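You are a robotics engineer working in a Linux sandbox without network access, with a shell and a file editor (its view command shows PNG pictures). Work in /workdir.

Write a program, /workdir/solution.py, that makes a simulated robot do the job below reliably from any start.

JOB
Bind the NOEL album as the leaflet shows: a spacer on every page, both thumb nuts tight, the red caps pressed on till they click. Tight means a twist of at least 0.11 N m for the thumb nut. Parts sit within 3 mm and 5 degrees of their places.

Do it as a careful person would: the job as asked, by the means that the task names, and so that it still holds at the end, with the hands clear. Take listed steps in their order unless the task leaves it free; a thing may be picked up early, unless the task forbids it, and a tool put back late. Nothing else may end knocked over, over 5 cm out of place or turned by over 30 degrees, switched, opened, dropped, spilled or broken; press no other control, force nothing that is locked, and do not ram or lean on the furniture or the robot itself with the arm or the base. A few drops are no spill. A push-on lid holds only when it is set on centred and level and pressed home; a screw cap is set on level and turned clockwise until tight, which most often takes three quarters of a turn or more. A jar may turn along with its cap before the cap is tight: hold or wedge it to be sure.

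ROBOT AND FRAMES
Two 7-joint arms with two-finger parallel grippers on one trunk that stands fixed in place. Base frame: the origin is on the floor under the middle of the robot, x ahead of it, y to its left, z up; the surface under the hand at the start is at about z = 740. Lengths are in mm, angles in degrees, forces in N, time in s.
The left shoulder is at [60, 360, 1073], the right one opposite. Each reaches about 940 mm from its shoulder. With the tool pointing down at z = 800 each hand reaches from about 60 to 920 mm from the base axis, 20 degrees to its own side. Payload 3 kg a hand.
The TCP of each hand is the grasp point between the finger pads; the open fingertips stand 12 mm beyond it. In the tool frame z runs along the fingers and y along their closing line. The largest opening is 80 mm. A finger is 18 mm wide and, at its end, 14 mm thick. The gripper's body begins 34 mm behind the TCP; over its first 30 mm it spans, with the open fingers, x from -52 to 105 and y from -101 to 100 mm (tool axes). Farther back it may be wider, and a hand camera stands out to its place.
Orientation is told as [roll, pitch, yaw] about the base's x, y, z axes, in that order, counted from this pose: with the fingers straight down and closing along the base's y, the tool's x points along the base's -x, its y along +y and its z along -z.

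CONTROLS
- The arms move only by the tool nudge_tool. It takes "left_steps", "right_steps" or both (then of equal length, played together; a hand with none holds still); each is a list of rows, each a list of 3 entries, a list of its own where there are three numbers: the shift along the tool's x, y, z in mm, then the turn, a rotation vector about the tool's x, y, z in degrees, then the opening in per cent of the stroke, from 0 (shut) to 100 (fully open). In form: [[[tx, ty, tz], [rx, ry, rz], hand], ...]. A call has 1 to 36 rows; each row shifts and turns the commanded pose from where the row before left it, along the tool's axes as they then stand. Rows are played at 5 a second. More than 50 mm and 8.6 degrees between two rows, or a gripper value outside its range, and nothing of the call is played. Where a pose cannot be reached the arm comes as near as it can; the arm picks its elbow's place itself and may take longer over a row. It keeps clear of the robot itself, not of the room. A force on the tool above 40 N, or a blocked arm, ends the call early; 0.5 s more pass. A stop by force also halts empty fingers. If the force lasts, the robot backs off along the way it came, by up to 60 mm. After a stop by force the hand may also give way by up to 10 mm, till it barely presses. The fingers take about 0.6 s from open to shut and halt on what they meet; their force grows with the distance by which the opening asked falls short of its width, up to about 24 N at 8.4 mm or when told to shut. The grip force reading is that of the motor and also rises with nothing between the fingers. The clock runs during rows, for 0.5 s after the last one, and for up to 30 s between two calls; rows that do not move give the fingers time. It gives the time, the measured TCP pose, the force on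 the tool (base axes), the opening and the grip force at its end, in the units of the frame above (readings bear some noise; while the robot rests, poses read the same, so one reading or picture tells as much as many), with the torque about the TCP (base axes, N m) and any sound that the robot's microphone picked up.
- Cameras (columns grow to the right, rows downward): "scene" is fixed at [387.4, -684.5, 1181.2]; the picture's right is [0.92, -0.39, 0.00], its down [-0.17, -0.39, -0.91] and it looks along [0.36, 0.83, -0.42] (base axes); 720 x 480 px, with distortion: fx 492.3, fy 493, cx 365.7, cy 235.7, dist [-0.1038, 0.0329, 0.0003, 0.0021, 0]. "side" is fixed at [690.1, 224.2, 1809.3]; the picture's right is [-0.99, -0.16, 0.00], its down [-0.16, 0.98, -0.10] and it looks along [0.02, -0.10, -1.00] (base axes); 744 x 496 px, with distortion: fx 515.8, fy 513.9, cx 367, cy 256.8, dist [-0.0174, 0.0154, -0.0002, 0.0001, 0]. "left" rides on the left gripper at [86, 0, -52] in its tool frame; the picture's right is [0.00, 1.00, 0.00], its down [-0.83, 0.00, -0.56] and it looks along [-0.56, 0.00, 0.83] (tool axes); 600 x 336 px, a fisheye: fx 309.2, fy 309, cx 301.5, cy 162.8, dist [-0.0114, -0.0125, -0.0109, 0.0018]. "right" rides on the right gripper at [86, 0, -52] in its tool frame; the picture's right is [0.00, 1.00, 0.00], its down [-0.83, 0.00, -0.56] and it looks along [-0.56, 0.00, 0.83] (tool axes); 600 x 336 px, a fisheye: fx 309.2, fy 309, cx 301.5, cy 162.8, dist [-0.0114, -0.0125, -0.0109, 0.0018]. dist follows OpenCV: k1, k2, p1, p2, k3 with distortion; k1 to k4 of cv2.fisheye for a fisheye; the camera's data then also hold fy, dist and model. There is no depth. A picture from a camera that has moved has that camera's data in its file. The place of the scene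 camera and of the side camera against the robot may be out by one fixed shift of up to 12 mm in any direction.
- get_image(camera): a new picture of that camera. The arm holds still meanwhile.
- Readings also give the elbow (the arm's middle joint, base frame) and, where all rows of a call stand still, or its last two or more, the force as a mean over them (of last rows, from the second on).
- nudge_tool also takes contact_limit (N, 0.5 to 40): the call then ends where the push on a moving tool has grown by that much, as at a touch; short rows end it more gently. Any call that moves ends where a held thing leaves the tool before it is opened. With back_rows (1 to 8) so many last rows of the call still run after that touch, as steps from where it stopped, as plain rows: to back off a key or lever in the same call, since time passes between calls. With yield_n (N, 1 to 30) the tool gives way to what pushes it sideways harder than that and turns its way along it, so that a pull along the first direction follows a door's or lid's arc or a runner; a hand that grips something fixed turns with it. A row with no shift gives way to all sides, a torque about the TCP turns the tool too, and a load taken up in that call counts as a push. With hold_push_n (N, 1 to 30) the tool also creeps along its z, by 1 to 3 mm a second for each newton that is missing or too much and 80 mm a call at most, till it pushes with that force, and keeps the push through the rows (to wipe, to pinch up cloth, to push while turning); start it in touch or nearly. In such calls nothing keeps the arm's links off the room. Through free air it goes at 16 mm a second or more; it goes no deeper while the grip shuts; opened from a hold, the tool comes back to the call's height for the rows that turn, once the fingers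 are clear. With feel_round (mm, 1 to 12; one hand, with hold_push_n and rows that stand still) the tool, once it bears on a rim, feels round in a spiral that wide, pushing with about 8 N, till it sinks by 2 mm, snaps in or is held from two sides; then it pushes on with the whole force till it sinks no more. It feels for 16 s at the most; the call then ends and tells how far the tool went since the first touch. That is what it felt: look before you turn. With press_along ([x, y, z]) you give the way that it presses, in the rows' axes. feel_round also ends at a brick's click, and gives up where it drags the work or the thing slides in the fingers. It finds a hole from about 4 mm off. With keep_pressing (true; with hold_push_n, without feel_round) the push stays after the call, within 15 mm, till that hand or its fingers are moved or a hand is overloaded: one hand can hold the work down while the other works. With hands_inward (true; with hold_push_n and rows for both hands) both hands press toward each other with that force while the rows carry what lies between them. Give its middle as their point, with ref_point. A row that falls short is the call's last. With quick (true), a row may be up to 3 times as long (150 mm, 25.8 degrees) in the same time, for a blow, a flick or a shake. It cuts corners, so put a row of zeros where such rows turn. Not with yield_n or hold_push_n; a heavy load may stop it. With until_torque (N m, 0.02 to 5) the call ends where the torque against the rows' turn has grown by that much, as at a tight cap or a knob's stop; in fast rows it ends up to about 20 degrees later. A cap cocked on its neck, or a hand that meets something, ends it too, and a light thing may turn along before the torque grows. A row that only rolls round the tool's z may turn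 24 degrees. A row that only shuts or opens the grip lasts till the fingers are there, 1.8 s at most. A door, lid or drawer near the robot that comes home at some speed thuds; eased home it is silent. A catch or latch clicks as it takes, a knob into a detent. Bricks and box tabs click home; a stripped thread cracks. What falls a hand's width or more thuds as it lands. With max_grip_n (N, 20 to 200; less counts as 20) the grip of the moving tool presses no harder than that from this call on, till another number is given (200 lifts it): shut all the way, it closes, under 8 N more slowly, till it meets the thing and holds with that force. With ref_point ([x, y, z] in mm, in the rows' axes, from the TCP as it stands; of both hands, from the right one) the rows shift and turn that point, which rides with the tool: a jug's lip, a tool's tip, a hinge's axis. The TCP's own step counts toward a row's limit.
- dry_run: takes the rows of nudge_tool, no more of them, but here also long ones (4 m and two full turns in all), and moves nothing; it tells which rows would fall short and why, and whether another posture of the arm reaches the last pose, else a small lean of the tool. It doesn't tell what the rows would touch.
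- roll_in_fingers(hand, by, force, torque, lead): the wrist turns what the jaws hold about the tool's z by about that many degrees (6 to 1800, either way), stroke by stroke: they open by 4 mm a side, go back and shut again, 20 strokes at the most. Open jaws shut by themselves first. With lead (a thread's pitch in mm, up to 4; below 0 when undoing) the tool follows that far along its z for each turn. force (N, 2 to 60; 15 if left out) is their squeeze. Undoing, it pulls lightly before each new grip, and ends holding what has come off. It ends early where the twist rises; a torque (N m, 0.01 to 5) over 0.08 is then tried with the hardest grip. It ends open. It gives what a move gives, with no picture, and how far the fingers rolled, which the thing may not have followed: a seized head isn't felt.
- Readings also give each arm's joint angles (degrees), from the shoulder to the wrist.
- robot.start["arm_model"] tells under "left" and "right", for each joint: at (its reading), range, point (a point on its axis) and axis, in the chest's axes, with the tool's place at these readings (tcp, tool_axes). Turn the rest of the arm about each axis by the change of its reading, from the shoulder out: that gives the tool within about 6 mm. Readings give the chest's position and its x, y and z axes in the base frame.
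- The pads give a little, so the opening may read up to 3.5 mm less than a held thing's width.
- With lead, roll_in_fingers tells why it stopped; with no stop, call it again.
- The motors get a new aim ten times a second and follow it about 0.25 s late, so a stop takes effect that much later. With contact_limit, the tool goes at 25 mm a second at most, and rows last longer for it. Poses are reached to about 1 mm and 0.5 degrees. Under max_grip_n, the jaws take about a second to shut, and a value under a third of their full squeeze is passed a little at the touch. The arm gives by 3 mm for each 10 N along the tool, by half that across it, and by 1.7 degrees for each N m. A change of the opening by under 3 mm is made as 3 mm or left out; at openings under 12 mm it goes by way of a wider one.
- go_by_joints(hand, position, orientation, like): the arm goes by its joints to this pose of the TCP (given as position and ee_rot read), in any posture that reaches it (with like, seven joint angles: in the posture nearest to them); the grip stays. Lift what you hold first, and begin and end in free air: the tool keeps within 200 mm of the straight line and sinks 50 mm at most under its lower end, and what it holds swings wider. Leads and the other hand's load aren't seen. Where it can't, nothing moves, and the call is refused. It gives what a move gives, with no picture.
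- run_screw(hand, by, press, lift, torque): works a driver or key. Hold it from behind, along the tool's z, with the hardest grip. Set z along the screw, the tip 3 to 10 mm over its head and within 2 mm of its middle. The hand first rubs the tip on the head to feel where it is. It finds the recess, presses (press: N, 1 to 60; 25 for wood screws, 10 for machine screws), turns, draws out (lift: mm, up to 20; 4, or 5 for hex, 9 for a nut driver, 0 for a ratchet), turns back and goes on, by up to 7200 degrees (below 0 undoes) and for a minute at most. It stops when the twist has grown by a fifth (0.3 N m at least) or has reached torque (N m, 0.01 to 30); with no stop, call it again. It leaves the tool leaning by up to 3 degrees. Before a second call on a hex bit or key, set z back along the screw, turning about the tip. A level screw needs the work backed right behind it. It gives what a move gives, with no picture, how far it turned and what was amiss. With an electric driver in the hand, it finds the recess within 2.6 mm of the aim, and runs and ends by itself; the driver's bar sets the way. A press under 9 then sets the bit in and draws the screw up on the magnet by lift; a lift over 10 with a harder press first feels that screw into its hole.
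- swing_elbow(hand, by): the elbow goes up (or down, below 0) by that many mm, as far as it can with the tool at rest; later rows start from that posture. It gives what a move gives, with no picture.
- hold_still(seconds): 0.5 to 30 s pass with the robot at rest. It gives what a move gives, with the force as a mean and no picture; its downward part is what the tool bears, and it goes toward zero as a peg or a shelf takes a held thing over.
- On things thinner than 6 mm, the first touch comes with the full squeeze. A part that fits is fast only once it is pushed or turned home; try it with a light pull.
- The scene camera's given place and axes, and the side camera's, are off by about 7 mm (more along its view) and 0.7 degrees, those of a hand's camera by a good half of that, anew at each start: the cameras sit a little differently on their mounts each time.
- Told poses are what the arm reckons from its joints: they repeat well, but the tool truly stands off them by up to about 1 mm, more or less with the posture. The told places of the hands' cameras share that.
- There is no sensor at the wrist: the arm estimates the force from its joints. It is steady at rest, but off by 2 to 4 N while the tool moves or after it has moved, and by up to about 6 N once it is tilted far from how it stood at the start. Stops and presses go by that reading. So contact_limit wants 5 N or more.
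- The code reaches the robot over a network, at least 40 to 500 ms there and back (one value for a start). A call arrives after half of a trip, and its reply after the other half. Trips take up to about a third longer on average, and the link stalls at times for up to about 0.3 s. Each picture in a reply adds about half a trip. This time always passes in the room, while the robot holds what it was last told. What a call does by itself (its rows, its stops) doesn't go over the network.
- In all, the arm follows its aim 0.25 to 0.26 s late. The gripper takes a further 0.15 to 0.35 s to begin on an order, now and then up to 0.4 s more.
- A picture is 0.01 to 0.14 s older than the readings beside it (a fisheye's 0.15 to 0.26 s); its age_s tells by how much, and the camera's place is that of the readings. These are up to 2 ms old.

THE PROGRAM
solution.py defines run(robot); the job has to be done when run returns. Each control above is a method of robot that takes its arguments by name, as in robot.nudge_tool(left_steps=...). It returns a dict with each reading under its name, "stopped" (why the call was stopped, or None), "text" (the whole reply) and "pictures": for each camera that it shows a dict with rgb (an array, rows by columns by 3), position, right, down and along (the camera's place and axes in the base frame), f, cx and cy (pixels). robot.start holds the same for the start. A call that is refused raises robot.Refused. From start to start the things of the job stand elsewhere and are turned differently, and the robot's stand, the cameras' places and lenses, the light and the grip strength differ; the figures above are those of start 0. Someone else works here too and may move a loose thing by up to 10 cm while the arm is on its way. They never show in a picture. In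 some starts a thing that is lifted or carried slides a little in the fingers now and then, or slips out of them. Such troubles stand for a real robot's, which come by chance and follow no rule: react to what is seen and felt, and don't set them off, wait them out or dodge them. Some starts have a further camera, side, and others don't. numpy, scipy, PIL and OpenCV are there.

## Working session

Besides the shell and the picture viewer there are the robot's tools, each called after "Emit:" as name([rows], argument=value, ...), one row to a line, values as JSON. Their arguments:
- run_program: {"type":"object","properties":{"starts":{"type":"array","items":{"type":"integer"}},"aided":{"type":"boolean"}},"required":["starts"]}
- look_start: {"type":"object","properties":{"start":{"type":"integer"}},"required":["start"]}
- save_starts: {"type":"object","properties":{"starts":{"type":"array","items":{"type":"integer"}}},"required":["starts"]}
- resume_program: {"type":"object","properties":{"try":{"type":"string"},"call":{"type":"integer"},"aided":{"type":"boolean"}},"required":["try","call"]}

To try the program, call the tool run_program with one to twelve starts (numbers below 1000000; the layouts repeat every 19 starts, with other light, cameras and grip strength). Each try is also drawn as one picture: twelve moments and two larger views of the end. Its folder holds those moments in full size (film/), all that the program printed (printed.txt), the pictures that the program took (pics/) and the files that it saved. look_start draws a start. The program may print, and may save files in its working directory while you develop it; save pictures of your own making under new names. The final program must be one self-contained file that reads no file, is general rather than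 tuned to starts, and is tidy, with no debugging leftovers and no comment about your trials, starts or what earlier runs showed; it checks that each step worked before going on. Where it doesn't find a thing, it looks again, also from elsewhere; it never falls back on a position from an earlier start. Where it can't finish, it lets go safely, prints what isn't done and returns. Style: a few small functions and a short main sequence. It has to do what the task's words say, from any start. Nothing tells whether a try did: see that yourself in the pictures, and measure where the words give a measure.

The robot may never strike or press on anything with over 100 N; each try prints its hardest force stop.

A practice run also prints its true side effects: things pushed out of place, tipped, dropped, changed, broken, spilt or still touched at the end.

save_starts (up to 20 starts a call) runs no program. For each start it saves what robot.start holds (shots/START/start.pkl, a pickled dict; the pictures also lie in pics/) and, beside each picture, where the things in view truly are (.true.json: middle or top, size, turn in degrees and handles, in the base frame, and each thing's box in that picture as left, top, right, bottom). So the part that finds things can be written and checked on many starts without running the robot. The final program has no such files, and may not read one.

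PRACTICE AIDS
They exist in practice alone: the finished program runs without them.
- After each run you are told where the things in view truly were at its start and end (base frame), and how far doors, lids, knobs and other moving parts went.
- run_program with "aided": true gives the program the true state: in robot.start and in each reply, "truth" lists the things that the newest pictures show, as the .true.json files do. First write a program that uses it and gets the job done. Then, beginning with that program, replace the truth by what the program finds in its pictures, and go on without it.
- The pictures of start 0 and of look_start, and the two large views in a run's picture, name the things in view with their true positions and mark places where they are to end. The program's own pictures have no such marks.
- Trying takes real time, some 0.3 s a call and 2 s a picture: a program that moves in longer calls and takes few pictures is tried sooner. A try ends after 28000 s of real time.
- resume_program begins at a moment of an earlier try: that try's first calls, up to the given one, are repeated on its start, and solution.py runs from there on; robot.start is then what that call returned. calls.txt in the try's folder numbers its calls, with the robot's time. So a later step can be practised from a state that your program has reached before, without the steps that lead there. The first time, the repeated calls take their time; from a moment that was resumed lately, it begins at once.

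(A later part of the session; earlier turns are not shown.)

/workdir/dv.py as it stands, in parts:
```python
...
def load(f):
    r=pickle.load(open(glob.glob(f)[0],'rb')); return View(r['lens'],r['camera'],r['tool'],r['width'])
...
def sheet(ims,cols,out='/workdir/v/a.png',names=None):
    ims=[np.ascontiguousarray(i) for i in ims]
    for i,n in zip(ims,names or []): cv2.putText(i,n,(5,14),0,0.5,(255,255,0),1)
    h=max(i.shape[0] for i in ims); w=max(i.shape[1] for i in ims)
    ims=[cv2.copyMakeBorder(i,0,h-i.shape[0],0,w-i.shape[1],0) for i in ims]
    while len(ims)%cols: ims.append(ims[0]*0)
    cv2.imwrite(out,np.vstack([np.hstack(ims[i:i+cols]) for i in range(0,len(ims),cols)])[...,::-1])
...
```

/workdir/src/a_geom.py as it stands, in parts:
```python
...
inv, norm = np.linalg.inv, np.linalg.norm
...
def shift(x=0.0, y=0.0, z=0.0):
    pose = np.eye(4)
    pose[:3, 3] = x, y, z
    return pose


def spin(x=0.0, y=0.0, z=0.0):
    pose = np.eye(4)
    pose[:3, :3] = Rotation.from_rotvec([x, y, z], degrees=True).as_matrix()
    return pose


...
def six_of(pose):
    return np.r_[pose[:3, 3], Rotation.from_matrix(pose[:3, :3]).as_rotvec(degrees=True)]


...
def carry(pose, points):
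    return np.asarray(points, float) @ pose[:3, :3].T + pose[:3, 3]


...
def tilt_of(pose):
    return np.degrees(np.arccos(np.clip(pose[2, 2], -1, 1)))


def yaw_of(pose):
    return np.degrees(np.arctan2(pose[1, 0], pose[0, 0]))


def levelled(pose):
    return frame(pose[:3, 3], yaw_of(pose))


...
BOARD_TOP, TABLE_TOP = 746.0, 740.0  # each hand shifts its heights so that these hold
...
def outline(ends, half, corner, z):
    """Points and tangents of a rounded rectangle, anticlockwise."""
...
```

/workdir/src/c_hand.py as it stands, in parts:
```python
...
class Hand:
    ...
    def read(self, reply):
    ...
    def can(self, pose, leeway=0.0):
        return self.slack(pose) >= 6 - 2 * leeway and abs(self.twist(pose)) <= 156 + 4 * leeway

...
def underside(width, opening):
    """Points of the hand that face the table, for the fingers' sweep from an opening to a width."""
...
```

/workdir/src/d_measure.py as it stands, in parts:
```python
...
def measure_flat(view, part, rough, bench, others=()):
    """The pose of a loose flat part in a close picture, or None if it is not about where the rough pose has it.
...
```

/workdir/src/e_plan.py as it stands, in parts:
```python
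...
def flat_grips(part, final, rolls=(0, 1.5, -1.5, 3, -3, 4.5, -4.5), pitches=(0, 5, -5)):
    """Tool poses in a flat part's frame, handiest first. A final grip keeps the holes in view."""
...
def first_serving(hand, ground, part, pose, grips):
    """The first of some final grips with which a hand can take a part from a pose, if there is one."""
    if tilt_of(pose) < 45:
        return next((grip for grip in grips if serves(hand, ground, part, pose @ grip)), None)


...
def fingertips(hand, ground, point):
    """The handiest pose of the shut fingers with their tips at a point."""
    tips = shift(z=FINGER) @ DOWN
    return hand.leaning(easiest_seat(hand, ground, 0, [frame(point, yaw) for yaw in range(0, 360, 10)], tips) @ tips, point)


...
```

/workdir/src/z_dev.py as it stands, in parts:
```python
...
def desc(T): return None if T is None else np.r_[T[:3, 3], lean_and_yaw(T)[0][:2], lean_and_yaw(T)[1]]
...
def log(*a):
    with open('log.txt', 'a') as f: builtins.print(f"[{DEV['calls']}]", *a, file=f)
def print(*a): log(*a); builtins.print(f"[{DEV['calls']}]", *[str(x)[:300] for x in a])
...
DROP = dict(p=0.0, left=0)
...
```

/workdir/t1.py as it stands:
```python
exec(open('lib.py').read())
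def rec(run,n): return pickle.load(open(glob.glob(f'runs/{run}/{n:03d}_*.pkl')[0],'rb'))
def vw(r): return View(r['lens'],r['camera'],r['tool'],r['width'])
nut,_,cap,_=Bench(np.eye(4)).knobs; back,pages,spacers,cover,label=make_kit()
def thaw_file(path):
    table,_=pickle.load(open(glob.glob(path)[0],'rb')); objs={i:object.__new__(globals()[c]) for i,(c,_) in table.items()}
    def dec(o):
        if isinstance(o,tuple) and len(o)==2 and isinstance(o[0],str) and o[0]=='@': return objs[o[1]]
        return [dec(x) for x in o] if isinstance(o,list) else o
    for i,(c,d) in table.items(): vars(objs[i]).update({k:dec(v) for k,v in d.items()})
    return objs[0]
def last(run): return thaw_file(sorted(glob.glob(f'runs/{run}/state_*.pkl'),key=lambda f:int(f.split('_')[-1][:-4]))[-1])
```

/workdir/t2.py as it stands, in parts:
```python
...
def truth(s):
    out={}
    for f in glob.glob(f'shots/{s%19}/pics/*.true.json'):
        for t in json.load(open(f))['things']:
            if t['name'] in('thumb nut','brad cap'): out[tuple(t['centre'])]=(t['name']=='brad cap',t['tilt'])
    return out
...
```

```bash
cd /workdir && sed -n '/\[536\]/,/\[672\]/p' runs/025_start62/log.txt | cut -c1-170 | head -50; echo; sed -n '/\[451\]/,/\[478\]/p' runs/025_start57/log.txt | cut -c1-170 | head -20; echo;  sed -n '/\[346\]/,/\[462\]/p' runs/025_start40/log.txt | cut -c1-170 | head -50
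```

```text
[536]   INJECTED DROP thumb nut row 4 of 5 [ 632.59  119.48  772.32   -1.45 -179.9    -0.92]
[536] Mishap: injected drop
[536] recover left 
[540]   #144 follow_board [ 0.05  0.17 -0.24  0.01 -0.03 -0.02] 0.96
[540]   follow_board [753.06 -15.36 746.     0.     0.   -89.88]
[546]   #147 knob thumb nut [632.64 119.53 758.09  72.11 164.92 -47.23] was [631.49 119.22 746.  ]
[546]   located thumb nut [632.64 119.53 758.09  72.11 164.92 -47.23] near [636.23 119.4  776.58]
[546] screw thumb nut left t=1011.0 real=1786
[548]   #148 knob thumb nut [632.65 119.62 758.07 -40.32 175.42  25.89] was [632.64 119.53 758.09]
[548] pick thumb nut left 
[552]   #149 measure_held [-0.08 -0.35 -0.   -0.    0.   -0.  ] 0.71
[553] put left 
[555]   #150 measure_held [ 0.02  0.06 -0.   -0.    0.   -0.  ] 0.75
[560]   #151 knob thumb nut [633.37 119.85 758.07 100.55 149.29 -67.92] was [632.77 119.38 758.  ]
[560] pick thumb nut left 
[564]   #152 measure_held [-0.02  0.25 -0.    0.    0.    0.  ] 0.71
[565] put left 
[567]   #153 measure_held [ 0.12 -0.06 -0.   -0.    0.    0.  ] 0.76
[572]   #154 knob thumb nut [633.18 119.29 758.08  22.51 178.58 -14.37] was [632.77 119.38 758.  ]
[572] pick thumb nut left 
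[576]   #155 measure_held [ 0.13  0.39  0.   -0.    0.    0.  ] 0.66
[577] put left 
[579]   #156 measure_held [ 0.14 -0.16 -0.   -0.    0.   -0.  ] 0.77
[584]   #157 knob thumb nut [632.17 120.35 758.21   7.33 179.85  -4.67] was [632.77 119.38 758.  ]
[584] pick thumb nut left 
[592]   #158 measure_held [ 0.07  0.1   0.   -0.    0.    0.  ] 0.72
[593] put left 
[595]   #159 measure_held [ 0.1   0.02  0.   -0.   -0.    0.  ] 0.81
[600]   #160 knob thumb nut [633.04 118.49 758.19 -49.29 173.12  31.78] was [632.77 119.38 758.  ]
[600] pick thumb nut left 
[605]   #161 measure_held [-0.31 -0.46  0.    0.    0.    0.  ] 0.74
[606] put left 
[608]   #162 measure_held [ 0.08 -0.04 -0.   -0.    0.    0.  ] 0.75
[613]   #163 knob thumb nut [632.59 119.28 758.26  11.46 179.63  -7.3 ] was [632.77 119.38 758.  ]
[613] pick thumb nut left 
[617]   #164 measure_held [-0.27  0.18 -0.    0.    0.    0.  ] 0.73
[618] put left 
[620]   #165 measure_held [ 0.07 -0.01 -0.    0.    0.    0.  ] 0.79
[625]   #166 knob thumb nut [632.68 119.6  758.22  12.71 179.55  -8.1 ] was [632.77 119.38 758.  ]
[625] pick thumb nut left 
[629]   #167 measure_held [ 0.09  0.13 -0.   -0.    0.    0.  ] 0.7
[630] put left 
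[632]   #168 measure_held [ 0.01 -0.17 -0.   -0.    0.    0.  ] 0.77
[637]   #169 knob thumb nut [633.21 119.28 758.08  96.7  151.82 -64.99] was [632.77 119.38 758.  ]
[637] pick thumb nut left 
[641]   #170 measure_held [ 0.21 -0.14 -0.   -0.    0.    0.  ] 0.71
[642] put left 
[644]   #171 measure_held [ 0.01 -0.07 -0.   -0.    0.   -0.  ] 0.8
[649]   #172 knob thumb nut [633.11 119.71 758.09  43.67 174.62 -28.08] was [632.77 119.38 758.  ]
[649] pick thumb nut left 

[451]   INJECTED DROP thumb nut row 16 of 19 [832.75 260.   795.94   0.21  -0.21  88.7 ]
[451] Mishap: injected drop
[451] recover left 
[456]   #121 follow_board [-0.04  0.43 -0.42  0.01 -0.03  0.01] 0.93
[456]   follow_board [751.7  134.08 746.     0.     0.   -90.01]
[462]   #124 knob thumb nut [832.61 285.39 758.03  62.78 168.69 -40.82] was [833.01 284.99 746.  ]
[462]   located thumb nut [832.61 285.39 758.03  62.78 168.69 -40.82] near [832.78 260.27 810.76]
[462] screw thumb nut left t=936.4 real=1710
[462] drag thumb nut left 
[462] Mishap: there is no way to take the thumb nut
[462] recover left 
[466]   #125 follow_board [-0.14 -0.62 -0.43  0.02 -0.04 -0.03] 0.93
[466]   follow_board [751.07 134.22 746.     0.     0.   -90.04]
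[466] screw thumb nut left t=946.9 real=1718
[478]   #130 knob thumb nut [832.68 285.14 758.13  72.2  164.88 -47.3 ] was [832.46 285.13 746.  ]

[346]   INJECTED DROP thumb nut row 18 of 19 [787.9  259.87 795.92  -0.09  -0.2   90.2 ]
[346] Mishap: injected drop
[346] recover left 
[351]   #101 follow_board [-0.21  0.37 -0.18  0.   -0.03 -0.01] 0.97
[351]   follow_board [748.84 134.5  746.     0.     0.   -89.9 ]
[357]   #104 knob thumb nut [788.9  259.5  746.02   0.    -0.    -0.  ] was [786.4  260.93 746.  ]
[357]   located thumb nut [788.9  259.5  746.02   0.    -0.    -0.  ] near [787.93 259.9  810.28]
[357] screw thumb nut left t=633.2 real=965
[359]   #105 knob thumb nut [783.96 249.45 754.51 -89.99  -1.53  90.98] was [788.9  259.5  746.02]
[359] drag thumb nut left 
[359] Mishap: there is no way to take the thumb nut
[359] recover left 
[364]   #106 follow_board [ 0.13 -0.01 -0.17  0.   -0.03 -0.01] 0.97
[364]   follow_board [748.83 134.37 746.     0.     0.   -89.91]
[364] screw thumb nut left t=656.9 real=988
[376]   #111 knob thumb nut None was [786.69 258.04 746.  ]
[391]   #117 knob thumb nut [ 588.93 -265.01  740.35   -0.     -0.     -0.  ] was [ 599.38 -253.64  746.  ]
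[391]   located thumb nut [ 588.93 -265.01  740.35   -0.     -0.     -0.  ] near None
[391] drag thumb nut right 
[391] Mishap: there is no way to take the thumb nut
[391] recover right 
[395]   #118 follow_board [ 0.03  1.21 -0.56  0.02  0.01  0.05] 0.86
[395]   follow_board [750.04 134.34 746.     0.     0.   -89.86]
[395] screw thumb nut right t=752.8 real=1077
[406]   #123 knob thumb nut [788.78 259.58 746.05   0.    -0.    -0.  ] was [786.08 258.28 746.  ]
[406]   located thumb nut [788.78 259.58 746.05   0.    -0.    -0.  ] near None
[408]   #124 knob thumb nut None was [788.78 259.58 746.05]
[415]   #127 knob thumb nut None was [786.43 260.95 746.  ]
[440]   #137 knob thumb nut None was [ 837.03 -289.37  740.  ]
[443]   #138 knob thumb nut None was [773.23 194.93 746.  ]
[455]   #143 knob thumb nut None was [842.78 245.92 746.  ]
[457]   #144 knob thumb nut None was [830.34  15.11 746.  ]
[460]   #145 knob thumb nut None was [ 887.54 -392.37  740.  ]
[462]   #146 knob thumb nut [ 589.15 -264.85  740.27    0.     -0.     -0.  ] was [ 600.62 -252.42  746.  ]
```

```bash
cd /workdir && cat lib.py; sed -n '/\[205\]/,/\[244\]/p' runs/025_start43/log.txt | cut -c1-170 | head -30; ls runs/025_start43/*.pkl | tail -42 | head -20 | xargs -n1 basename | tr '\n' ' '
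```

```text
import pickle,time,glob,sys
for f in sorted(glob.glob('/workdir/src/[a-h]_*.py')): exec(open(f).read())
_src=open('/workdir/dv.py').read()
exec(_src[_src.index('np.set_print'):_src.index("if __name__")])
class Rb: start=pickle.load(open('/workdir/shots/0/start.pkl','rb'))
def nominal(y0):
    job=Job(Rb); b=job.bench=Bench(frame((750,y0,746),-90)); job.binder=job.hand=job.hands[0]
    b.back.pose=frame((810,y0+104,748),-90)
    for p,(x,v) in zip(b.pages+[b.cover],[(840,285),(840,-275),(750,270),(750,-260),(655,250)]): p.pose=frame((x,y0+v,756),-90)@shift(-p.middle)
    for p,v in zip(b.spacers,(90,30,-30,-90)): p.pose=frame((680,y0+v,757),-90)
    b.label.pose=frame((655,y0-205,755),-90); b.note_rests(); return job,b
[205]   stop stopped in row 8 (left hand): the held thing left the tool; the commanded pose is now the measured one
[205] Mishap: stopped in row 8 (left hand): the held thing left the tool; the commanded pose is now the measured one
[205] recover left 
[209]   #62 follow_board [-1.25  2.07 -0.48  0.01 -0.03 -0.34] 0.92
[209]   follow_board [752.27 -14.23 746.     0.     0.   -90.2 ]
[215]   #65 measure_flat [ 0.87 -2.45 -2.99  0.05 -0.95  0.77] 0.81
[215]   #65 measure_flat [ 0.96 -2.76  1.84  7.78 -1.51  0.68] 0.82
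[215]   #65 measure_flat [ 0.95 -2.51  2.29  0.15 -1.43  0.79] 0.82
[215]   #65 measure_flat [ 0.94 -2.18  2.63 -7.55 -1.38  0.9 ] 0.82
[215]   #65 measure_flat [ 0.94 -1.94 -4.    7.83 -1.47  0.68] 0.82
[215]   #65 measure_flat [ 0.93 -2.51 -3.64  0.29 -1.41  0.79] 0.82
[215]   #65 measure_flat [ 0.93 -3.01 -3.18 -7.35 -1.34  0.89] 0.82
[215]   #65 measure_flat [ 0.94 -1.11 -9.87  7.83 -1.44  0.69] 0.82
[215]   #65 measure_flat [ 0.93 -2.51 -9.54  0.33 -1.36  0.79] 0.82
[215]   #65 measure_flat [ 0.91 -3.81 -8.96 -7.28 -1.27  0.88] 0.82
[215]   #65 measure_flat [-1.25  2.28  0.18  8.87  1.81  0.95] 0.66
[215]   #65 measure_flat [-0.93  0.83  3.83  2.2   1.17  0.71] 0.61
[215]   #65 measure_flat [-0.86  0.9   2.71 -1.82  0.44  0.63] 0.54
[215]   #65 measure_flat [-0.86  1.23 -0.55  6.83  1.26  0.83] 0.65
[215]   #65 measure_flat [-0.85  1.08 -0.78 -0.72  1.41  0.77] 0.65
[215]   #65 measure_flat [-0.86  0.91 -0.96 -8.23  1.45  0.67] 0.65
[215]   #65 measure_flat [ 0.99  1.69 -5.2   6.64  2.33  1.11] 0.62
[215]   #65 measure_flat [ 0.98  0.96 -5.43 -0.98  2.44  0.91] 0.63
[215]   #65 measure_flat [ 3.26  0.01 -7.78 -7.39  0.93  0.64] 0.61
[215]   #65 measure_flat [ 0.05  1.51 -0.78  2.16 -0.15 -0.23] 0.82
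[215]   located page N [768.26  71.44 763.47   1.58 -28.1  -87.18] near [811.66  44.22 801.34]
[215] stack page N left t=396.2 real=616
[218]   #66 knob cap [ 697.61 -202.52  745.7    -0.      0.     -0.34] was [ 697.2  -200.54  745.8 ]
[218] pick cap right 
[223]   #67 measure_held [ 0.43 -0.53 -0.    0.    0.    0.  ] 0.74
094_overview.pkl 095_overview.pkl 096_overview.pkl 097_overview.pkl 098_close_up.pkl 099_overview.pkl 100_overview.pkl 101_overview.pkl 102_overview.pkl 103_overview.pkl 104_close_up.pkl 105_overview.pkl 106_overview.pkl 107_overview.pkl 108_overview.pkl 109_overview.pkl 110_close_up.pkl 111_overview.pkl 112_overview.pkl 113_overview.pkl 
```

```bash
cd /workdir && cat dv.py | head -40; cat > t28.py <<'E'
exec(open('/workdir/t1.py').read())
ims=[]
for run,ns in (('025_start43',(63,65)),('025_start57',(123,124)),('025_start40',(104,105))):
    for n in ns: ims.append(rec(run,n)['lens']['rgb'])
im=np.vstack([np.hstack(ims[i:i+2]) for i in range(0,6,2)]); cv2.imwrite('v/a.png',im[...,::-1])
E
python3 t28.py
```

```text
import pickle,time,sys,glob
exec(open('/workdir/src/a_geom.py').read()); exec(open('/workdir/src/b_vision.py').read())
np.set_printoptions(precision=2,suppress=True,linewidth=170)
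def load(f):
    r=pickle.load(open(glob.glob(f)[0],'rb')); return View(r['lens'],r['camera'],r['tool'],r['width'])
def bright(v): return (np.clip(v.rgb/np.percentile(v.rgb,98),0,1)**0.7*255).astype(np.uint8)
def draw(v,pairs=(),s=2):
    im=cv2.resize(bright(v),None,fx=s,fy=s,interpolation=cv2.INTER_CUBIC)
    for model,pose in pairs:
        for u in v.project(carry(pose,model(v.eye(pose))[:,:3])): cv2.circle(im,tuple(((u+0.5)*s-0.5).round().astype(int)),1,(255,0,255),-1)
    return im
def desc(T): return np.r_[T[:3,3],lean_and_yaw(T)[0][:2],lean_and_yaw(T)[1]]
def sheet(ims,cols,out='/workdir/v/a.png',names=None):
    ims=[np.ascontiguousarray(i) for i in ims]
    for i,n in zip(ims,names or []): cv2.putText(i,n,(5,14),0,0.5,(255,255,0),1)
    h=max(i.shape[0] for i in ims); w=max(i.shape[1] for i in ims)
    ims=[cv2.copyMakeBorder(i,0,h-i.shape[0],0,w-i.shape[1],0) for i in ims]
    while len(ims)%cols: ims.append(ims[0]*0)
    cv2.imwrite(out,np.vstack([np.hstack(ims[i:i+cols]) for i in range(0,len(ims),cols)])[...,::-1])
if __name__=='__main__':
    run,cols,s=sys.argv[1],int(sys.argv[2]),float(sys.argv[3])
    fs=[glob.glob(f'/workdir/runs/{run}*/{int(n):03d}_*.pkl')[0] for n in sys.argv[4:]]
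    sheet([draw(load(f),(),s) for f in fs],cols,names=[f.split('/')[-1][:-4] for f in fs])
```

View /workdir/v/a.png

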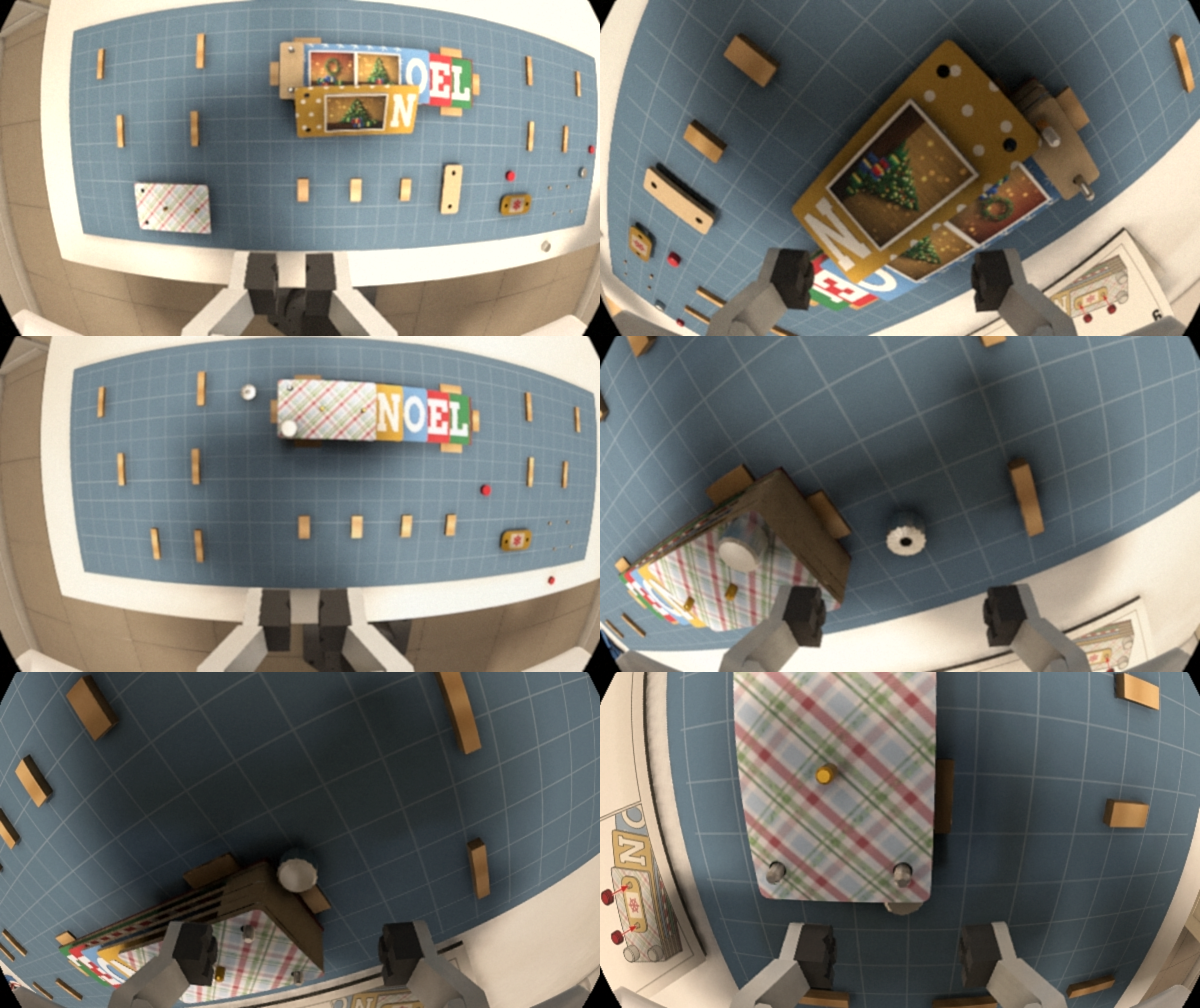

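```bash
cd /workdir && cat > t29.py <<'E'
exec(open('/workdir/t1.py').read())
job=last('025_start43'); b=job.bench; part=b.pages[3]; r=rec('025_start43',65); part.pose=measure_flat(vw(r),part,dict(r['poses'])['page N'],b,[vw(rec('025_start43',63))]); print(desc(part.pose),part.centre)
bench=b; hands=job.hands
ground, bare, grips = bench.ground([part]), bench.ground([part], 0), flat_grips(part, False, [0], [0])
rim = carry(part.pose, outline(np.add(part.ends, (1.5, -1.5)), part.half - 1.5, 0.1, -part.thick)[:, :3])
for length, heading in itertools.product(range(14, 80, 8), range(150, 211, 15)):
    way = carry(spin(z=heading), [length, 0, 0]); stages = np.linspace(0, 1.1, 12)[:, None, None] * way
    a=(bare(rim + stages) > np.maximum(rim[:, 2] + 1, bare(rim))).sum(); c=(bare(rim + way) != BOARD_TOP).sum()
    stand = shift(*way[:2], BOARD_TOP + part.thick - part.pose[2, 3]) @ levelled(part.pose)
    hand=hands[0]; tool = fingertips(hand, ground, part.centre + [0, 0, 3 * bool(part.photo)]); points = carry(tool, underside(0, 0)) + stages
    print(length,heading,a,c,first_serving(hand, ground, part, stand, grips) is not None,hand.can(tool),(points[..., 2] - ground(points)).min().round(1))
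E
python3 t29.py
```

```text
[768.43  71.44 763.19   1.46 -27.84 -87.2 ] [771.09  17.51 763.1 ]
14 150 1 66 False True 1.2
14 165 0 66 False True 1.2
14 180 0 65 False True 1.2
14 195 0 68 False True 1.2
14 210 0 73 False True 1.2
22 150 0 16 False True 1.2
22 165 0 15 False True 1.2
22 180 0 14 False True 1.2
22 195 0 12 False True 1.2
22 210 0 11 False True 1.2
30 150 0 0 False True 1.2
30 165 0 0 False True 1.2
30 180 0 0 False True 1.2
30 195 0 0 False True 1.2
30 210 0 0 False True 1.2
38 150 0 0 False True 1.2
38 165 0 0 False True 1.2
38 180 0 0 False True 1.2
38 195 0 0 False True 1.2
38 210 0 0 False True 1.2
46 150 0 0 False True 1.2
46 165 7 0 False True 1.2
46 180 6 0 False True 1.2
46 195 0 0 False True 1.2
46 210 0 0 False True 1.2
54 150 8 0 False True 1.2
54 165 21 7 True True 1.2
54 180 47 19 True True 1.2
54 195 19 6 True True 1.2
54 210 6 0 True True 1.2
62 150 25 12 True True 1.2
62 165 39 13 True True 1.2
62 180 77 28 True True 1.2
62 195 38 13 True True 1.2
62 210 26 13 True True 1.2
70 150 38 12 True True 1.2
70 165 50 13 True True 1.2
70 180 100 37 True True 1.2
70 195 51 13 True True 1.2
70 210 40 14 True True 1.2
78 150 50 12 True True 1.2
78 165 52 13 True True 1.2
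78 180 94 40 True True 1.2
78 195 46 13 True True 1.2
78 210 54 14 True True 1.2
```

```bash
cd /workdir && for s in 51 68; do sed -n '/INJECTED DROP label/,$p' runs/025_start$s/log.txt | cut -c1-150 | head -8; done; cat > t28.py <<'E'
exec(open('/workdir/t1.py').read())
ims=[]
for run in ('025_start51','025_start68'):
    import re
    n=int(re.findall(r'#(\d+) follow_board',open(f'runs/{run}/log.txt').read().split('INJECTED DROP label')[1])[0]); print(n)
    for k in (n+1,n+2): ims.append(rec(run,k)['lens']['rgb'])
im=np.vstack([np.hstack(ims[i:i+2]) for i in range(0,4,2)]); cv2.imwrite('v/a.png',im[...,::-1])
E
python3 t28.py; sed -n '/\[246\]/,/\[330\]/p' runs/025_start68/log.txt | grep -v measure_flat | cut -c1-150 | head -40;  sed -n '/\[64[0-9]\]/,/\[700\]/p' runs/025_start39/log.txt | grep -v measure_flat | cut -c1-150 | head -40
```

```text
[591]   INJECTED DROP label row 9 of 13 [815.36  57.41 812.39  -0.86  -1.73 -87.67]
[591] Mishap: injected drop
[591] recover left 
[595]   #155 follow_board [ 0.34 -0.05 -0.39  0.01 -0.03  0.02] 0.94
[595]   follow_board [750.12  36.23 746.     0.     0.   -89.91]
[612]   #162 measure_flat [ 2.77 -0.92 -1.27 -0.03 -0.01  1.29] 0.39
[612]   #162 measure_flat [ 3.83 -0.57  3.21  6.43 -0.96 -0.92] 0.39
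[612]   #162 measure_flat [-11.1   -0.71   5.74  12.32   1.17   0.35] 0.42
[660]   INJECTED DROP label row 11 of 13 [804.21  57.42 810.45  -0.23  -0.53 -90.15]
[660] Mishap: injected drop
[660] recover left 
[664]   #174 follow_board [-0.17  0.13 -0.31  0.01 -0.02  0.  ] 0.96
[664]   follow_board [744.23  37.47 746.     0.     0.   -89.34]
[681]   #181 measure_flat [ 2.67 -6.15  5.89  0.22 -0.14 -0.23] 0.33
[681]   #181 measure_flat [ 1.55 -4.12  3.29  4.51 -1.14 -1.17] 0.37
[681]   #181 measure_flat [-1.6  -5.17  9.66  7.29 -0.43 -0.22] 0.44
155
174
[246]   INJECTED DROP spacer row 6 of 13 [789.56  86.55 798.9   -0.23   0.19 -89.59]
[246] Mishap: injected drop
[246] recover left 
[250]   #73 follow_board [ 0.4   0.   -0.33  0.01 -0.02  0.01] 0.95
[250]   follow_board [751.55  35.3  746.     0.     0.   -89.92]
[256]   located spacer [812.46  40.26 772.11   1.91  -1.38  90.68] near [789.36  86.54 805.97]
[256] stack spacer left t=435.2 real=637
[256] drag spacer left 
[256] Mishap: there is no way to take the spacer
[256] recover left 
[260]   #77 follow_board [ 0.16  0.04 -0.33  0.01 -0.02  0.  ] 0.95
[260]   follow_board [751.59  35.14 746.     0.     0.   -89.92]
[260] stack spacer left t=446.0 real=645
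[272]   located spacer [770.44  69.76 770.84   2.21 -37.11  90.95] near None
[272] drag spacer left 
[274]   stop stopped in row 8 (left hand): the force on the tool changed by as much as was asked; the commanded pose now li
[274]   touch 2.48
[282]   located spacer [805.62  43.53 773.32   2.14   2.79  90.13] near [709.58  86.17 777.42]
[282] drag spacer left 
[282] Mishap: there is no way to take the spacer
[282] recover left 
[286]   #86 follow_board [-2.3  -7.54 -0.39  0.02 -0.03  0.61] 0.94
[286]   follow_board [744.05  37.43 746.     0.     0.   -89.31]
[286] stack spacer left t=532.3 real=779
[298]   located spacer [757.29  73.36 767.5    2.23 -30.87  91.97] near None
[298] drag spacer left 
[300]   stop stopped in row 7 (left hand): the force on the tool changed by as much as was asked; the commanded pose now li
[300]   touch 6.66
[308]   located spacer [751.91  73.97 763.73  -0.76 -27.35  91.64] near [712.56  84.4  786.67]
[308] drag spacer left 
[310]   stop stopped in row 6 (left hand): the force on the tool changed by as much as was asked; the commanded pose now li
[310]   touch 8.28
[318]   located spacer [750.88  74.29 763.19  -0.84 -26.58  91.61] near [715.28  84.77 788.32]
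[318] drag spacer left 
[320]   stop stopped in row 6 (left hand): the force on the tool changed by as much as was asked; the commanded pose now li
[320]   touch 7.68
[328]   located spacer [731.05  78.84 750.    -0.61  -0.24  90.7 ] near [713.79  84.7  782.17]
[328] drag spacer left 
[330]   stop stopped in row 9 (left hand): the force on the tool changed by as much as was asked; the commanded pose now li
[644]   #166 measure_held [ 0.73  0.3  -0.4   0.05 -0.28 -0.16] 0.9
[644] thread label front cover left 
[646]   #167 measure_held [ 0.3   0.04 -0.05  0.06 -0.08  0.18] 0.83
[646]   #167 trace [-0.51 -1.37  0.    1.  ] 0.81
[649]   #168 measure_held [-0.    0.01 -0.11 -0.07 -0.17 -0.  ] 0.84
[652]   #169 measure_held [ 0.01 -0.02  0.06 -0.01  0.05 -0.1 ] 0.82
[652]   #169 trace [-0.27  0.02  0.   -0.  ] 0.82
[658]   stop stopped in row 8 (left hand): the force on the tool changed by as much as was asked; the commanded pose now li
[659]   #170 measure_held [-0.   -0.   -0.1  -0.   -0.14  0.  ] 0.85
[662]   #171 measure_held [-0.11 -0.05  0.15 -0.01  0.15 -0.09] 0.82
[662]   #171 trace [-0.14  0.2   0.    0.  ] 0.82
[666]   #172 measure_held [-0.   -0.    0.03 -0.05 -0.17  0.  ] 0.86
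[669]   #173 measure_held [ 0.1   0.11 -0.03  0.12  0.08  0.03] 0.83
[669]   #173 trace [ 0.08  0.08  0.   -0.  ] 0.82
[675]   stop stopped in row 6 (left hand): the force on the tool changed by as much as was asked; the commanded pose now li
[676]   #174 measure_held [-0.   -0.01 -0.16 -0.13 -0.12  0.  ] 0.82
[677] Mishap: the label did not go onto its pins
[677] recover left 
[678] put left 
[680]   #175 measure_held [-0.19 -0.02  0.17  0.01  0.22 -0.1 ] 0.87
[685]   #176 follow_board [-0.13  0.04 -0.37  0.01 -0.02 -0.  ] 0.94
[685]   follow_board [750.98  33.96 746.     0.     0.   -90.14]
[685] label left t=1260.1 real=2286
[687] pick label left 
[692]   #178 measure_held [ 0.51  0.67 -0.33  0.03 -0.31 -0.06] 0.86
[692] thread label front cover left 
[694]   #179 measure_held [ 0.18 -0.16 -0.22 -0.11 -0.03 -0.04] 0.83
[694]   #179 trace [ 0.34 -0.11  0.   -0.  ] 0.82
[698]   stop stopped in row 7 (left hand): the force on the tool changed by as much as was asked; the commanded pose now li
[699]   #180 measure_held [-0.    0.01  0.09 -0.08 -0.18 -0.  ] 0.86
[702]   #181 measure_held [ 0.07 -0.01  0.04 -0.03  0.1   0.05] 0.83
[702]   #181 trace [-0.35 -0.11  0.    0.  ] 0.82
[705]   #182 measure_held [-0.    0.01 -0.16  0.04 -0.16 -0.  ] 0.8
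[708]   #183 measure_seated [-1.    0.15 -8.04  0.1  -0.1  -0.16] 0.78
[708] press cap left t=1290.6 real=2346
[711]   #184 knob cap [ 592.37 -280.92  739.68    0.      0.      0.  ] was [ 592.51 -280.4   739.75]
[711] pick cap right 
[715]   #185 measure_held [ 0.55  0.05 -0.    0.    0.    0.  ] 0.7
[716] put right 
[718]   #186 measure_held [-0.08 -0.03 -0.    0.    0.    0.  ] 0.72
```

View /workdir/v/a.png

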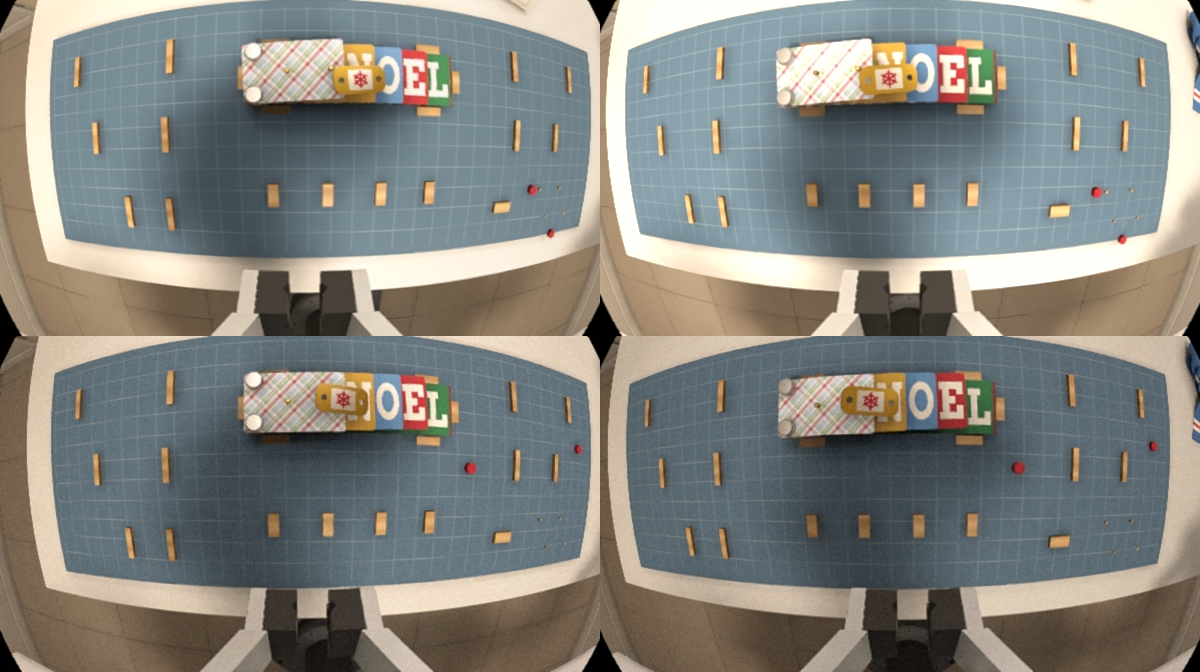

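```bash
cd /workdir && cat > t30.py <<'E'
exec(open('/workdir/t1.py').read())
run=sys.argv[1]; d=f'runs/{run}'
T=pickle.load(open(d+'/truth.pkl','rb')); pics=[tr for c,n,tr in T if n=='get_image']
print(len(pics),len(glob.glob(d+'/[0-9]*.pkl')), T[-1][2][0])
for n in map(int,sys.argv[2:]):
    r=rec(run,n); r2=rec(run,n+1); tr={t['name']:t for t in pics[n-1]}
    cov=dict(r2['poses'])['front cover']; lab=r['tool']@r2['held']
    print(n,'cover',carry(cov,[38,0,0])[:2]-tr['plaid front cover']['centre'][:2],round(yaw_of(cov),2),tr['plaid front cover'].get('turn'),'label',lab[:3,3]-tr['label plate']['centre'],round(yaw_of(lab),2),tr['label plate'].get('turn'),tilt_of(lab).round(1), 'rel', six_of(inv(cov@shift(53))@lab))
E
python3 t30.py 025_start39 167 168 169 170 171 172 173 174 179 180 181 182
```

```text
199 187 {'name': 'album page', 'centre': [810.0, 35.0, 752.0], 'size': [228.0, 60.0, 6.0], 'yaw': -90.0, 'tilt': 0, 'foot_top_z': [749.0, 755.0]}
167 cover [-0.56  1.3 ] -89.73 None label [ 0.29 -0.29  0.24] -90.37 None 1.1 rel [30.59 -0.36 35.09  1.04 -0.36 -0.63]
168 cover [-0.56  1.3 ] -89.73 None label [-0.32  0.4   0.41] -89.91 None 0.6 rel [-0.1   0.17  8.25  0.48 -0.32 -0.18]
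169 cover [-0.54  1.57] -89.73 None label [-0.34  0.51  0.5 ] -89.68 None 0.9 rel [30.06  0.99 34.34  0.77 -0.46  0.05]
170 cover [-0.54  1.57] -89.73 None label [ 0.54 -0.41  0.37] -89.71 None 0.6 rel [-0.02  1.01  8.21  0.47 -0.4   0.03]
171 cover [-0.34  1.71] -89.73 None label [0.11 0.01 0.72] -89.76 None 1.0 rel [29.7  -0.76 34.57  0.95 -0.25 -0.02]
172 cover [-0.34  1.71] -89.73 None label [-0.27 -0.02  0.76] -89.73 None 0.2 rel [-0.27  0.99  8.61  0.11 -0.11  0.01]
173 cover [-0.25  1.63] -89.73 None label [0.13 0.22 0.6 ] -89.71 None 1.3 rel [30.4  -0.83 34.44  1.22 -0.44  0.03]
174 cover [-0.25  1.63] -89.73 None label [ 0.36 -0.42  0.31] -89.64 None 0.5 rel [ 1.05  0.53  7.16 -0.5  -0.06  0.09]
179 cover [-0.36  1.29] -89.73 None label [-0.03  0.39  0.54] -89.83 None 1.4 rel [29.9   0.12 34.38  1.28 -0.61 -0.09]
180 cover [-0.36  1.29] -89.73 None label [-0.1   0.04  0.61] -89.95 None 0.3 rel [-0.75  0.2   8.45 -0.2  -0.28 -0.21]
181 cover [-0.47  1.64] -89.73 None label [0.18 0.21 0.32] -89.77 None 1.5 rel [30.43 -0.56 34.16  1.37 -0.59 -0.03]
182 cover [-0.47  0.64] -89.73 None label [-0.04 -0.14  0.53] -89.8 None 0.3 rel [-0.22  0.36  4.37 -0.19 -0.24 -0.06]
```

```bash
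cd /workdir && cat > t31.py <<'E'
exec(open('/workdir/t1.py').read())
run=sys.argv[1]; d=f'runs/{run}'
T=pickle.load(open(d+'/truth.pkl','rb')); pics=[tr for c,n,tr in T if n=='get_image']
files={int(f.split('/')[-1][:3]):f for f in glob.glob(d+'/[0-9]*.pkl')}
for n in range(int(sys.argv[2]),int(sys.argv[3])):
    if n+1 not in files: continue
    r2=rec(run,n+1); tr={t['name']:t for t in pics[n-1]}
    cov=dict(r2['poses'])['front cover']; t=tr.get('plaid front cover')
    if t: print(n,files[n][-16:].split('_',1)[1][:-4],carry(cov,[38,0,0])[:2].round(1),round(yaw_of(cov),1),t['centre'][:2],t['yaw'],end=' | ' if n%2 else '\n')
E
python3 t31.py 025_start39 130 198; grep trace runs/025_start39/log.txt | tail -42 | cut -d' ' -f4- | paste - - -
```

```text
130 regrip [814.1  97.5] -90.9 [815.0, 98.0] -91.0
131 gauge [814.5  97.9] -91.2 [815.0, 98.0] -91.0 | 132 overview [814.5  97.9] -91.2 [815.0, 97.0] -90.0
133 inspect [814.5  97.9] -91.2 [815.0, 97.0] -90.0 | 134 pick [814.5  97.9] -91.2 [815.0, 97.0] -90.0
135 put [814.5  97.9] -91.2 [815.0, 97.0] -90.0 | 136 inspect [814.5  97.9] -91.2 [815.0, 97.0] -90.0
137 pick [814.5  97.9] -91.2 [815.0, 97.0] -90.0 | 138 hover [814.6  98. ] -90.2 [815.0, 97.0] -90.0
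139 set_on [814.6  98. ] -90.2 [815.0, 97.0] -90.0 | 140 regrip [814.6  98. ] -90.2 [814.0, 98.0] -90.0
141 gauge [813.4  98.1] -89.6 [814.0, 98.0] -90.0 | 142 regrip [813.4  98.1] -89.6 [814.0, 99.0] -90.0
143 gauge [813.1  99. ] -89.6 [814.0, 99.0] -90.0 | 144 regrip [813.1  99. ] -89.6 [814.0, 99.0] -90.0
145 gauge [813.2  99.4] -89.9 [814.0, 99.0] -90.0 | 146 regrip [813.2  99.4] -89.9 [813.0, 99.0] -90.0
147 gauge [813.1  99.8] -89.9 [813.0, 99.0] -90.0 | 148 regrip [813.1  99.8] -89.9 [813.0, 99.0] -90.0
149 gauge [812.1  99.1] -89.6 [813.0, 99.0] -90.0 | 150 regrip [812.1  99.1] -89.6 [812.0, 99.0] -90.0
151 gauge [811.8 100. ] -89.6 [812.0, 99.0] -90.0 | 152 regrip [811.8 100. ] -89.6 [812.0, 101.0] -89.0
153 gauge [811.6 102.1] -89.3 [812.0, 101.0] -89.0 | 154 regrip [811.6 102.1] -89.3 [813.0, 101.0] -88.0
155 gauge [812.4 102.3] -87.6 [813.0, 101.0] -88.0 | 156 regrip [812.4 102.3] -87.6 [811.0, 101.0] -90.0
157 gauge [810.3 101.5] -90.0 [811.0, 101.0] -90.0 | 158 regrip [810.3 101.5] -90.0 [810.0, 101.0] -90.0
159 gauge [809.8 101.4] -90.0 [810.0, 101.0] -90.0 | 160 regrip [809.8 101.4] -90.0 [811.0, 101.0] -91.0
161 gauge [810.9 101.1] -90.7 [811.0, 101.0] -91.0 | 162 regrip [810.9 101.1] -90.7 [811.0, 97.0] -91.0
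163 gauge [811.1  97.8] -90.7 [811.0, 97.0] -91.0 | 164 overview [811.1  97.8] -90.7 [811.0, 97.0] -90.0
165 inspect [811.1  97.8] -90.7 [811.0, 97.0] -90.0 | 166 pick [811.1  97.8] -90.7 [811.0, 97.0] -90.0
167 hover [810.4  98.3] -89.7 [811.0, 97.0] -90.0 | 168 thread [810.4  98.3] -89.7 [811.0, 97.0] -90.0
169 hover [810.5  98.6] -89.7 [811.0, 97.0] -90.0 | 170 thread [810.5  98.6] -89.7 [811.0, 97.0] -90.0
171 hover [810.7  98.7] -89.7 [811.0, 97.0] -90.0 | 172 thread [810.7  98.7] -89.7 [811.0, 97.0] -90.0
173 hover [810.7  98.6] -89.7 [811.0, 97.0] -90.0 | 174 thread [810.7  98.6] -89.7 [811.0, 97.0] -90.0
175 put [810.7  98.6] -89.7 [811.0, 97.0] -90.0 | 176 overview [810.7  98.6] -89.7 [811.0, 97.0] -90.0
177 inspect [810.7  98.6] -89.7 [811.0, 97.0] -90.0 | 178 pick [810.7  98.6] -89.7 [811.0, 97.0] -90.0
179 hover [810.6  98.3] -89.7 [811.0, 97.0] -90.0 | 180 thread [810.6  98.3] -89.7 [811.0, 97.0] -90.0
181 hover [810.5  98.6] -89.7 [811.0, 97.0] -90.0 | 182 thread [810.5  98.6] -89.7 [811.0, 98.0] -90.0
183 check_seat [810.5  98.6] -89.7 [811.0, 98.0] -90.0 | 184 inspect [810.5  98.6] -89.7 [811.0, 98.0] -90.0
185 pick [810.5  98.6] -89.7 [811.0, 98.0] -90.0 | 186 put [810.5  98.6] -89.7 [811.0, 98.0] -90.0
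187 inspect [810.5  98.6] -89.7 [811.0, 98.0] -90.0 | 188 pick [810.5  98.6] -89.7 [811.0, 98.0] -90.0
189 hover [810.3  99.7] -90.0 [811.0, 98.0] -90.0 | 190 set_on [810.3  99.7] -90.0 [811.0, 98.0] -90.0
191 gauge [808.5 100.9] -91.3 [809.0, 99.0] -91.0 | 192 inspect [808.5 100.9] -91.3 [809.0, 99.0] -91.0
193 pick [808.5 100.9] -91.3 [809.0, 99.0] -91.0 | 194 put [808.5 100.9] -91.3 [809.0, 99.0] -91.0
195 inspect [808.5 100.9] -91.3 [809.0, 99.0] -91.0 | 196 pick [808.5 100.9] -91.3 [809.0, 99.0] -91.0
197 hover [808.9 100.3] -91.3 [809.0, 99.0] -91.0 | #107 trace [ 0.59 -0.17 -1.5  -0.  ] 0.95	#110 trace [ 0.76 -0.27  0.   -0.3 ] 0.76	#113 trace [ 0.13 -0.25  0.    0.3 ] 0.73
#115 trace [ 0.26 -0.52  0.    0.  ] 0.73	#117 trace [ 0.05 -0.53  0.    0.3 ] 0.72	#119 trace [-0.03 -0.5   0.   -0.3 ] 0.73
#121 trace [-0.22 -0.32  0.   -0.  ] 0.72	#123 trace [0.05 0.32 0.   0.  ] 0.72	#125 trace [-1.29 -0.12  0.   -0.  ] 0.71
#127 trace [ 0.72  0.19  0.   -0.7 ] 0.72	#129 trace [0.86 0.71 0.   0.  ] 0.71	#131 trace [-0.41  0.55  0.   -0.3 ] 0.71
#138 trace [-0.16 -0.59  0.    1.  ] 0.71	#141 trace [-0.07 -1.57  0.    0.6 ] 0.75	#143 trace [-0.94 -0.29  0.   -0.  ] 0.74
#145 trace [-0.32  0.28  0.   -0.3 ] 0.74	#147 trace [-0.45 -0.04  0.   -0.  ] 0.74	#149 trace [ 0.71 -1.23  0.    0.3 ] 0.74
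#151 trace [-0.94 -0.32  0.   -0.  ] 0.73	#153 trace [-2.06 -0.38  0.    0.3 ] 0.71	#155 trace [-0.15 -0.3   0.    1.7 ] 0.73
#157 trace [ 0.69 -0.57  0.   -2.4 ] 0.73	#159 trace [ 0.15 -0.45  0.    0.  ] 0.72	#161 trace [ 0.27  1.55  0.   -0.7 ] 0.72
#163 trace [3.34 0.29 0.   0.  ] 0.74	#167 trace [-0.51 -1.37  0.    1.  ] 0.81	#169 trace [-0.27  0.02  0.   -0.  ] 0.82
#171 trace [-0.14  0.2   0.    0.  ] 0.82	#173 trace [ 0.08  0.08  0.   -0.  ] 0.82	#179 trace [ 0.34 -0.11  0.   -0.  ] 0.82
#181 trace [-0.35 -0.11  0.    0.  ] 0.82	#189 trace [-1.03  0.02  0.   -0.3 ] 0.56	#191 trace [-1.22 -0.98  0.   -1.3 ] 0.52
#197 trace [ 0.62  0.41  0.   -0.  ] 0.52	#199 trace [-0.82 -0.13  0.   -1.  ] 0.58	
```

```bash
cd /workdir && cat > t32.py <<'E'
import glob,sys,collections,re
C=collections.defaultdict(list)
for run in sys.argv[1:]:
  for d in sorted(glob.glob(f'runs/{run}_*')):
    names=[f.split('/')[-1][4:-4] for f in sorted(glob.glob(d+'/[0-9]*.pkl'))]
    import pickle
    k=0; last=None
    for f in sorted(glob.glob(d+'/[0-9]*.pkl')):
        w=f.split('/')[-1][4:-4]
        if w=='thread': k+=1; last=pickle.load(open(f,'rb'))['load']
        if w=='check_seat' and k: C[last].append(k); k=0
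for n,v in C.items(): print(n,sorted(collections.Counter(v).items()))
E
python3 t32.py 020 021 022 025; grep -c touch runs/025_*/log.txt; grep -B3 "  touch" runs/025_start{39,54,71,51}/log.txt | cut -c1-140 | head -30
```

```text
page L [(1, 35), (2, 1)]
spacer [(1, 128), (2, 7), (3, 1), (7, 1)]
page E [(1, 34), (3, 1)]
page O [(1, 34)]
page N [(1, 29), (2, 1)]
front cover [(1, 29)]
label [(1, 18), (2, 1), (6, 1)]
runs/025_start39/log.txt:1
runs/025_start40/log.txt:0
runs/025_start43/log.txt:0
runs/025_start51/log.txt:1
runs/025_start54/log.txt:1
runs/025_start57/log.txt:0
runs/025_start62/log.txt:1
runs/025_start68/log.txt:5
runs/025_start70/log.txt:2
runs/025_start71/log.txt:1
runs/025_start39/log.txt-[207]   #67 measure_held [ 0.03 -0.07  0.    0.   -0.   -0.  ] 0.81
runs/025_start39/log.txt-[210] drag page O left 
runs/025_start39/log.txt-[212]   stop stopped in row 4 (left hand): the force on the tool changed by as much as was asked; the commanded pos
runs/025_start39/log.txt:[212]   touch 14.15
--
runs/025_start54/log.txt-[768]   gauge 1.33 off [-0.17  0.3 ]
runs/025_start54/log.txt-[768] tap cap left 
runs/025_start54/log.txt-[770]   stop stopped in row 6 (left hand): the force on the tool changed by as much as was asked; the commanded pos
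runs/025_start54/log.txt:[770]   touch 1.05
--
runs/025_start71/log.txt-[652]   gauge 1.92 off [-0.15  0.21]
runs/025_start71/log.txt-[652] tap cap left 
runs/025_start71/log.txt-[654]   stop stopped in row 6 (left hand): the force on the tool changed by as much as was asked; the commanded pos
runs/025_start71/log.txt:[654]   touch 0.11
--
runs/025_start51/log.txt-[247]   #76 measure_held [ 0.   -0.   -0.03 -0.12 -0.93 -0.  ] 0.65
runs/025_start51/log.txt-[252]   #77 measure_seated [ 0.99 -0.97 -3.13  0.03  1.1   0.14] 0.62
runs/025_start51/log.txt-[254]   stop stopped in row 15 (left hand): the force on the tool changed by as much as was asked; the commanded po
runs/025_start51/log.txt:[254]   touch 0.92
```

```bash
cd /workdir && cat > t28.py <<'E'
exec(open('/workdir/t1.py').read())
fs=[f for f in sorted(glob.glob('runs/025_start68/[0-9]*_close_up.pkl')) if 73<int(f.split('/')[-1][:3])<101]
ims=[]
for f in fs[:6]:
    r=pickle.load(open(f,'rb')); ims.append(r['lens']['rgb'].copy())
sheet(ims,2,names=[f[-16:] for f in fs])
E
python3 t28.py
```

```text
(no output)
```

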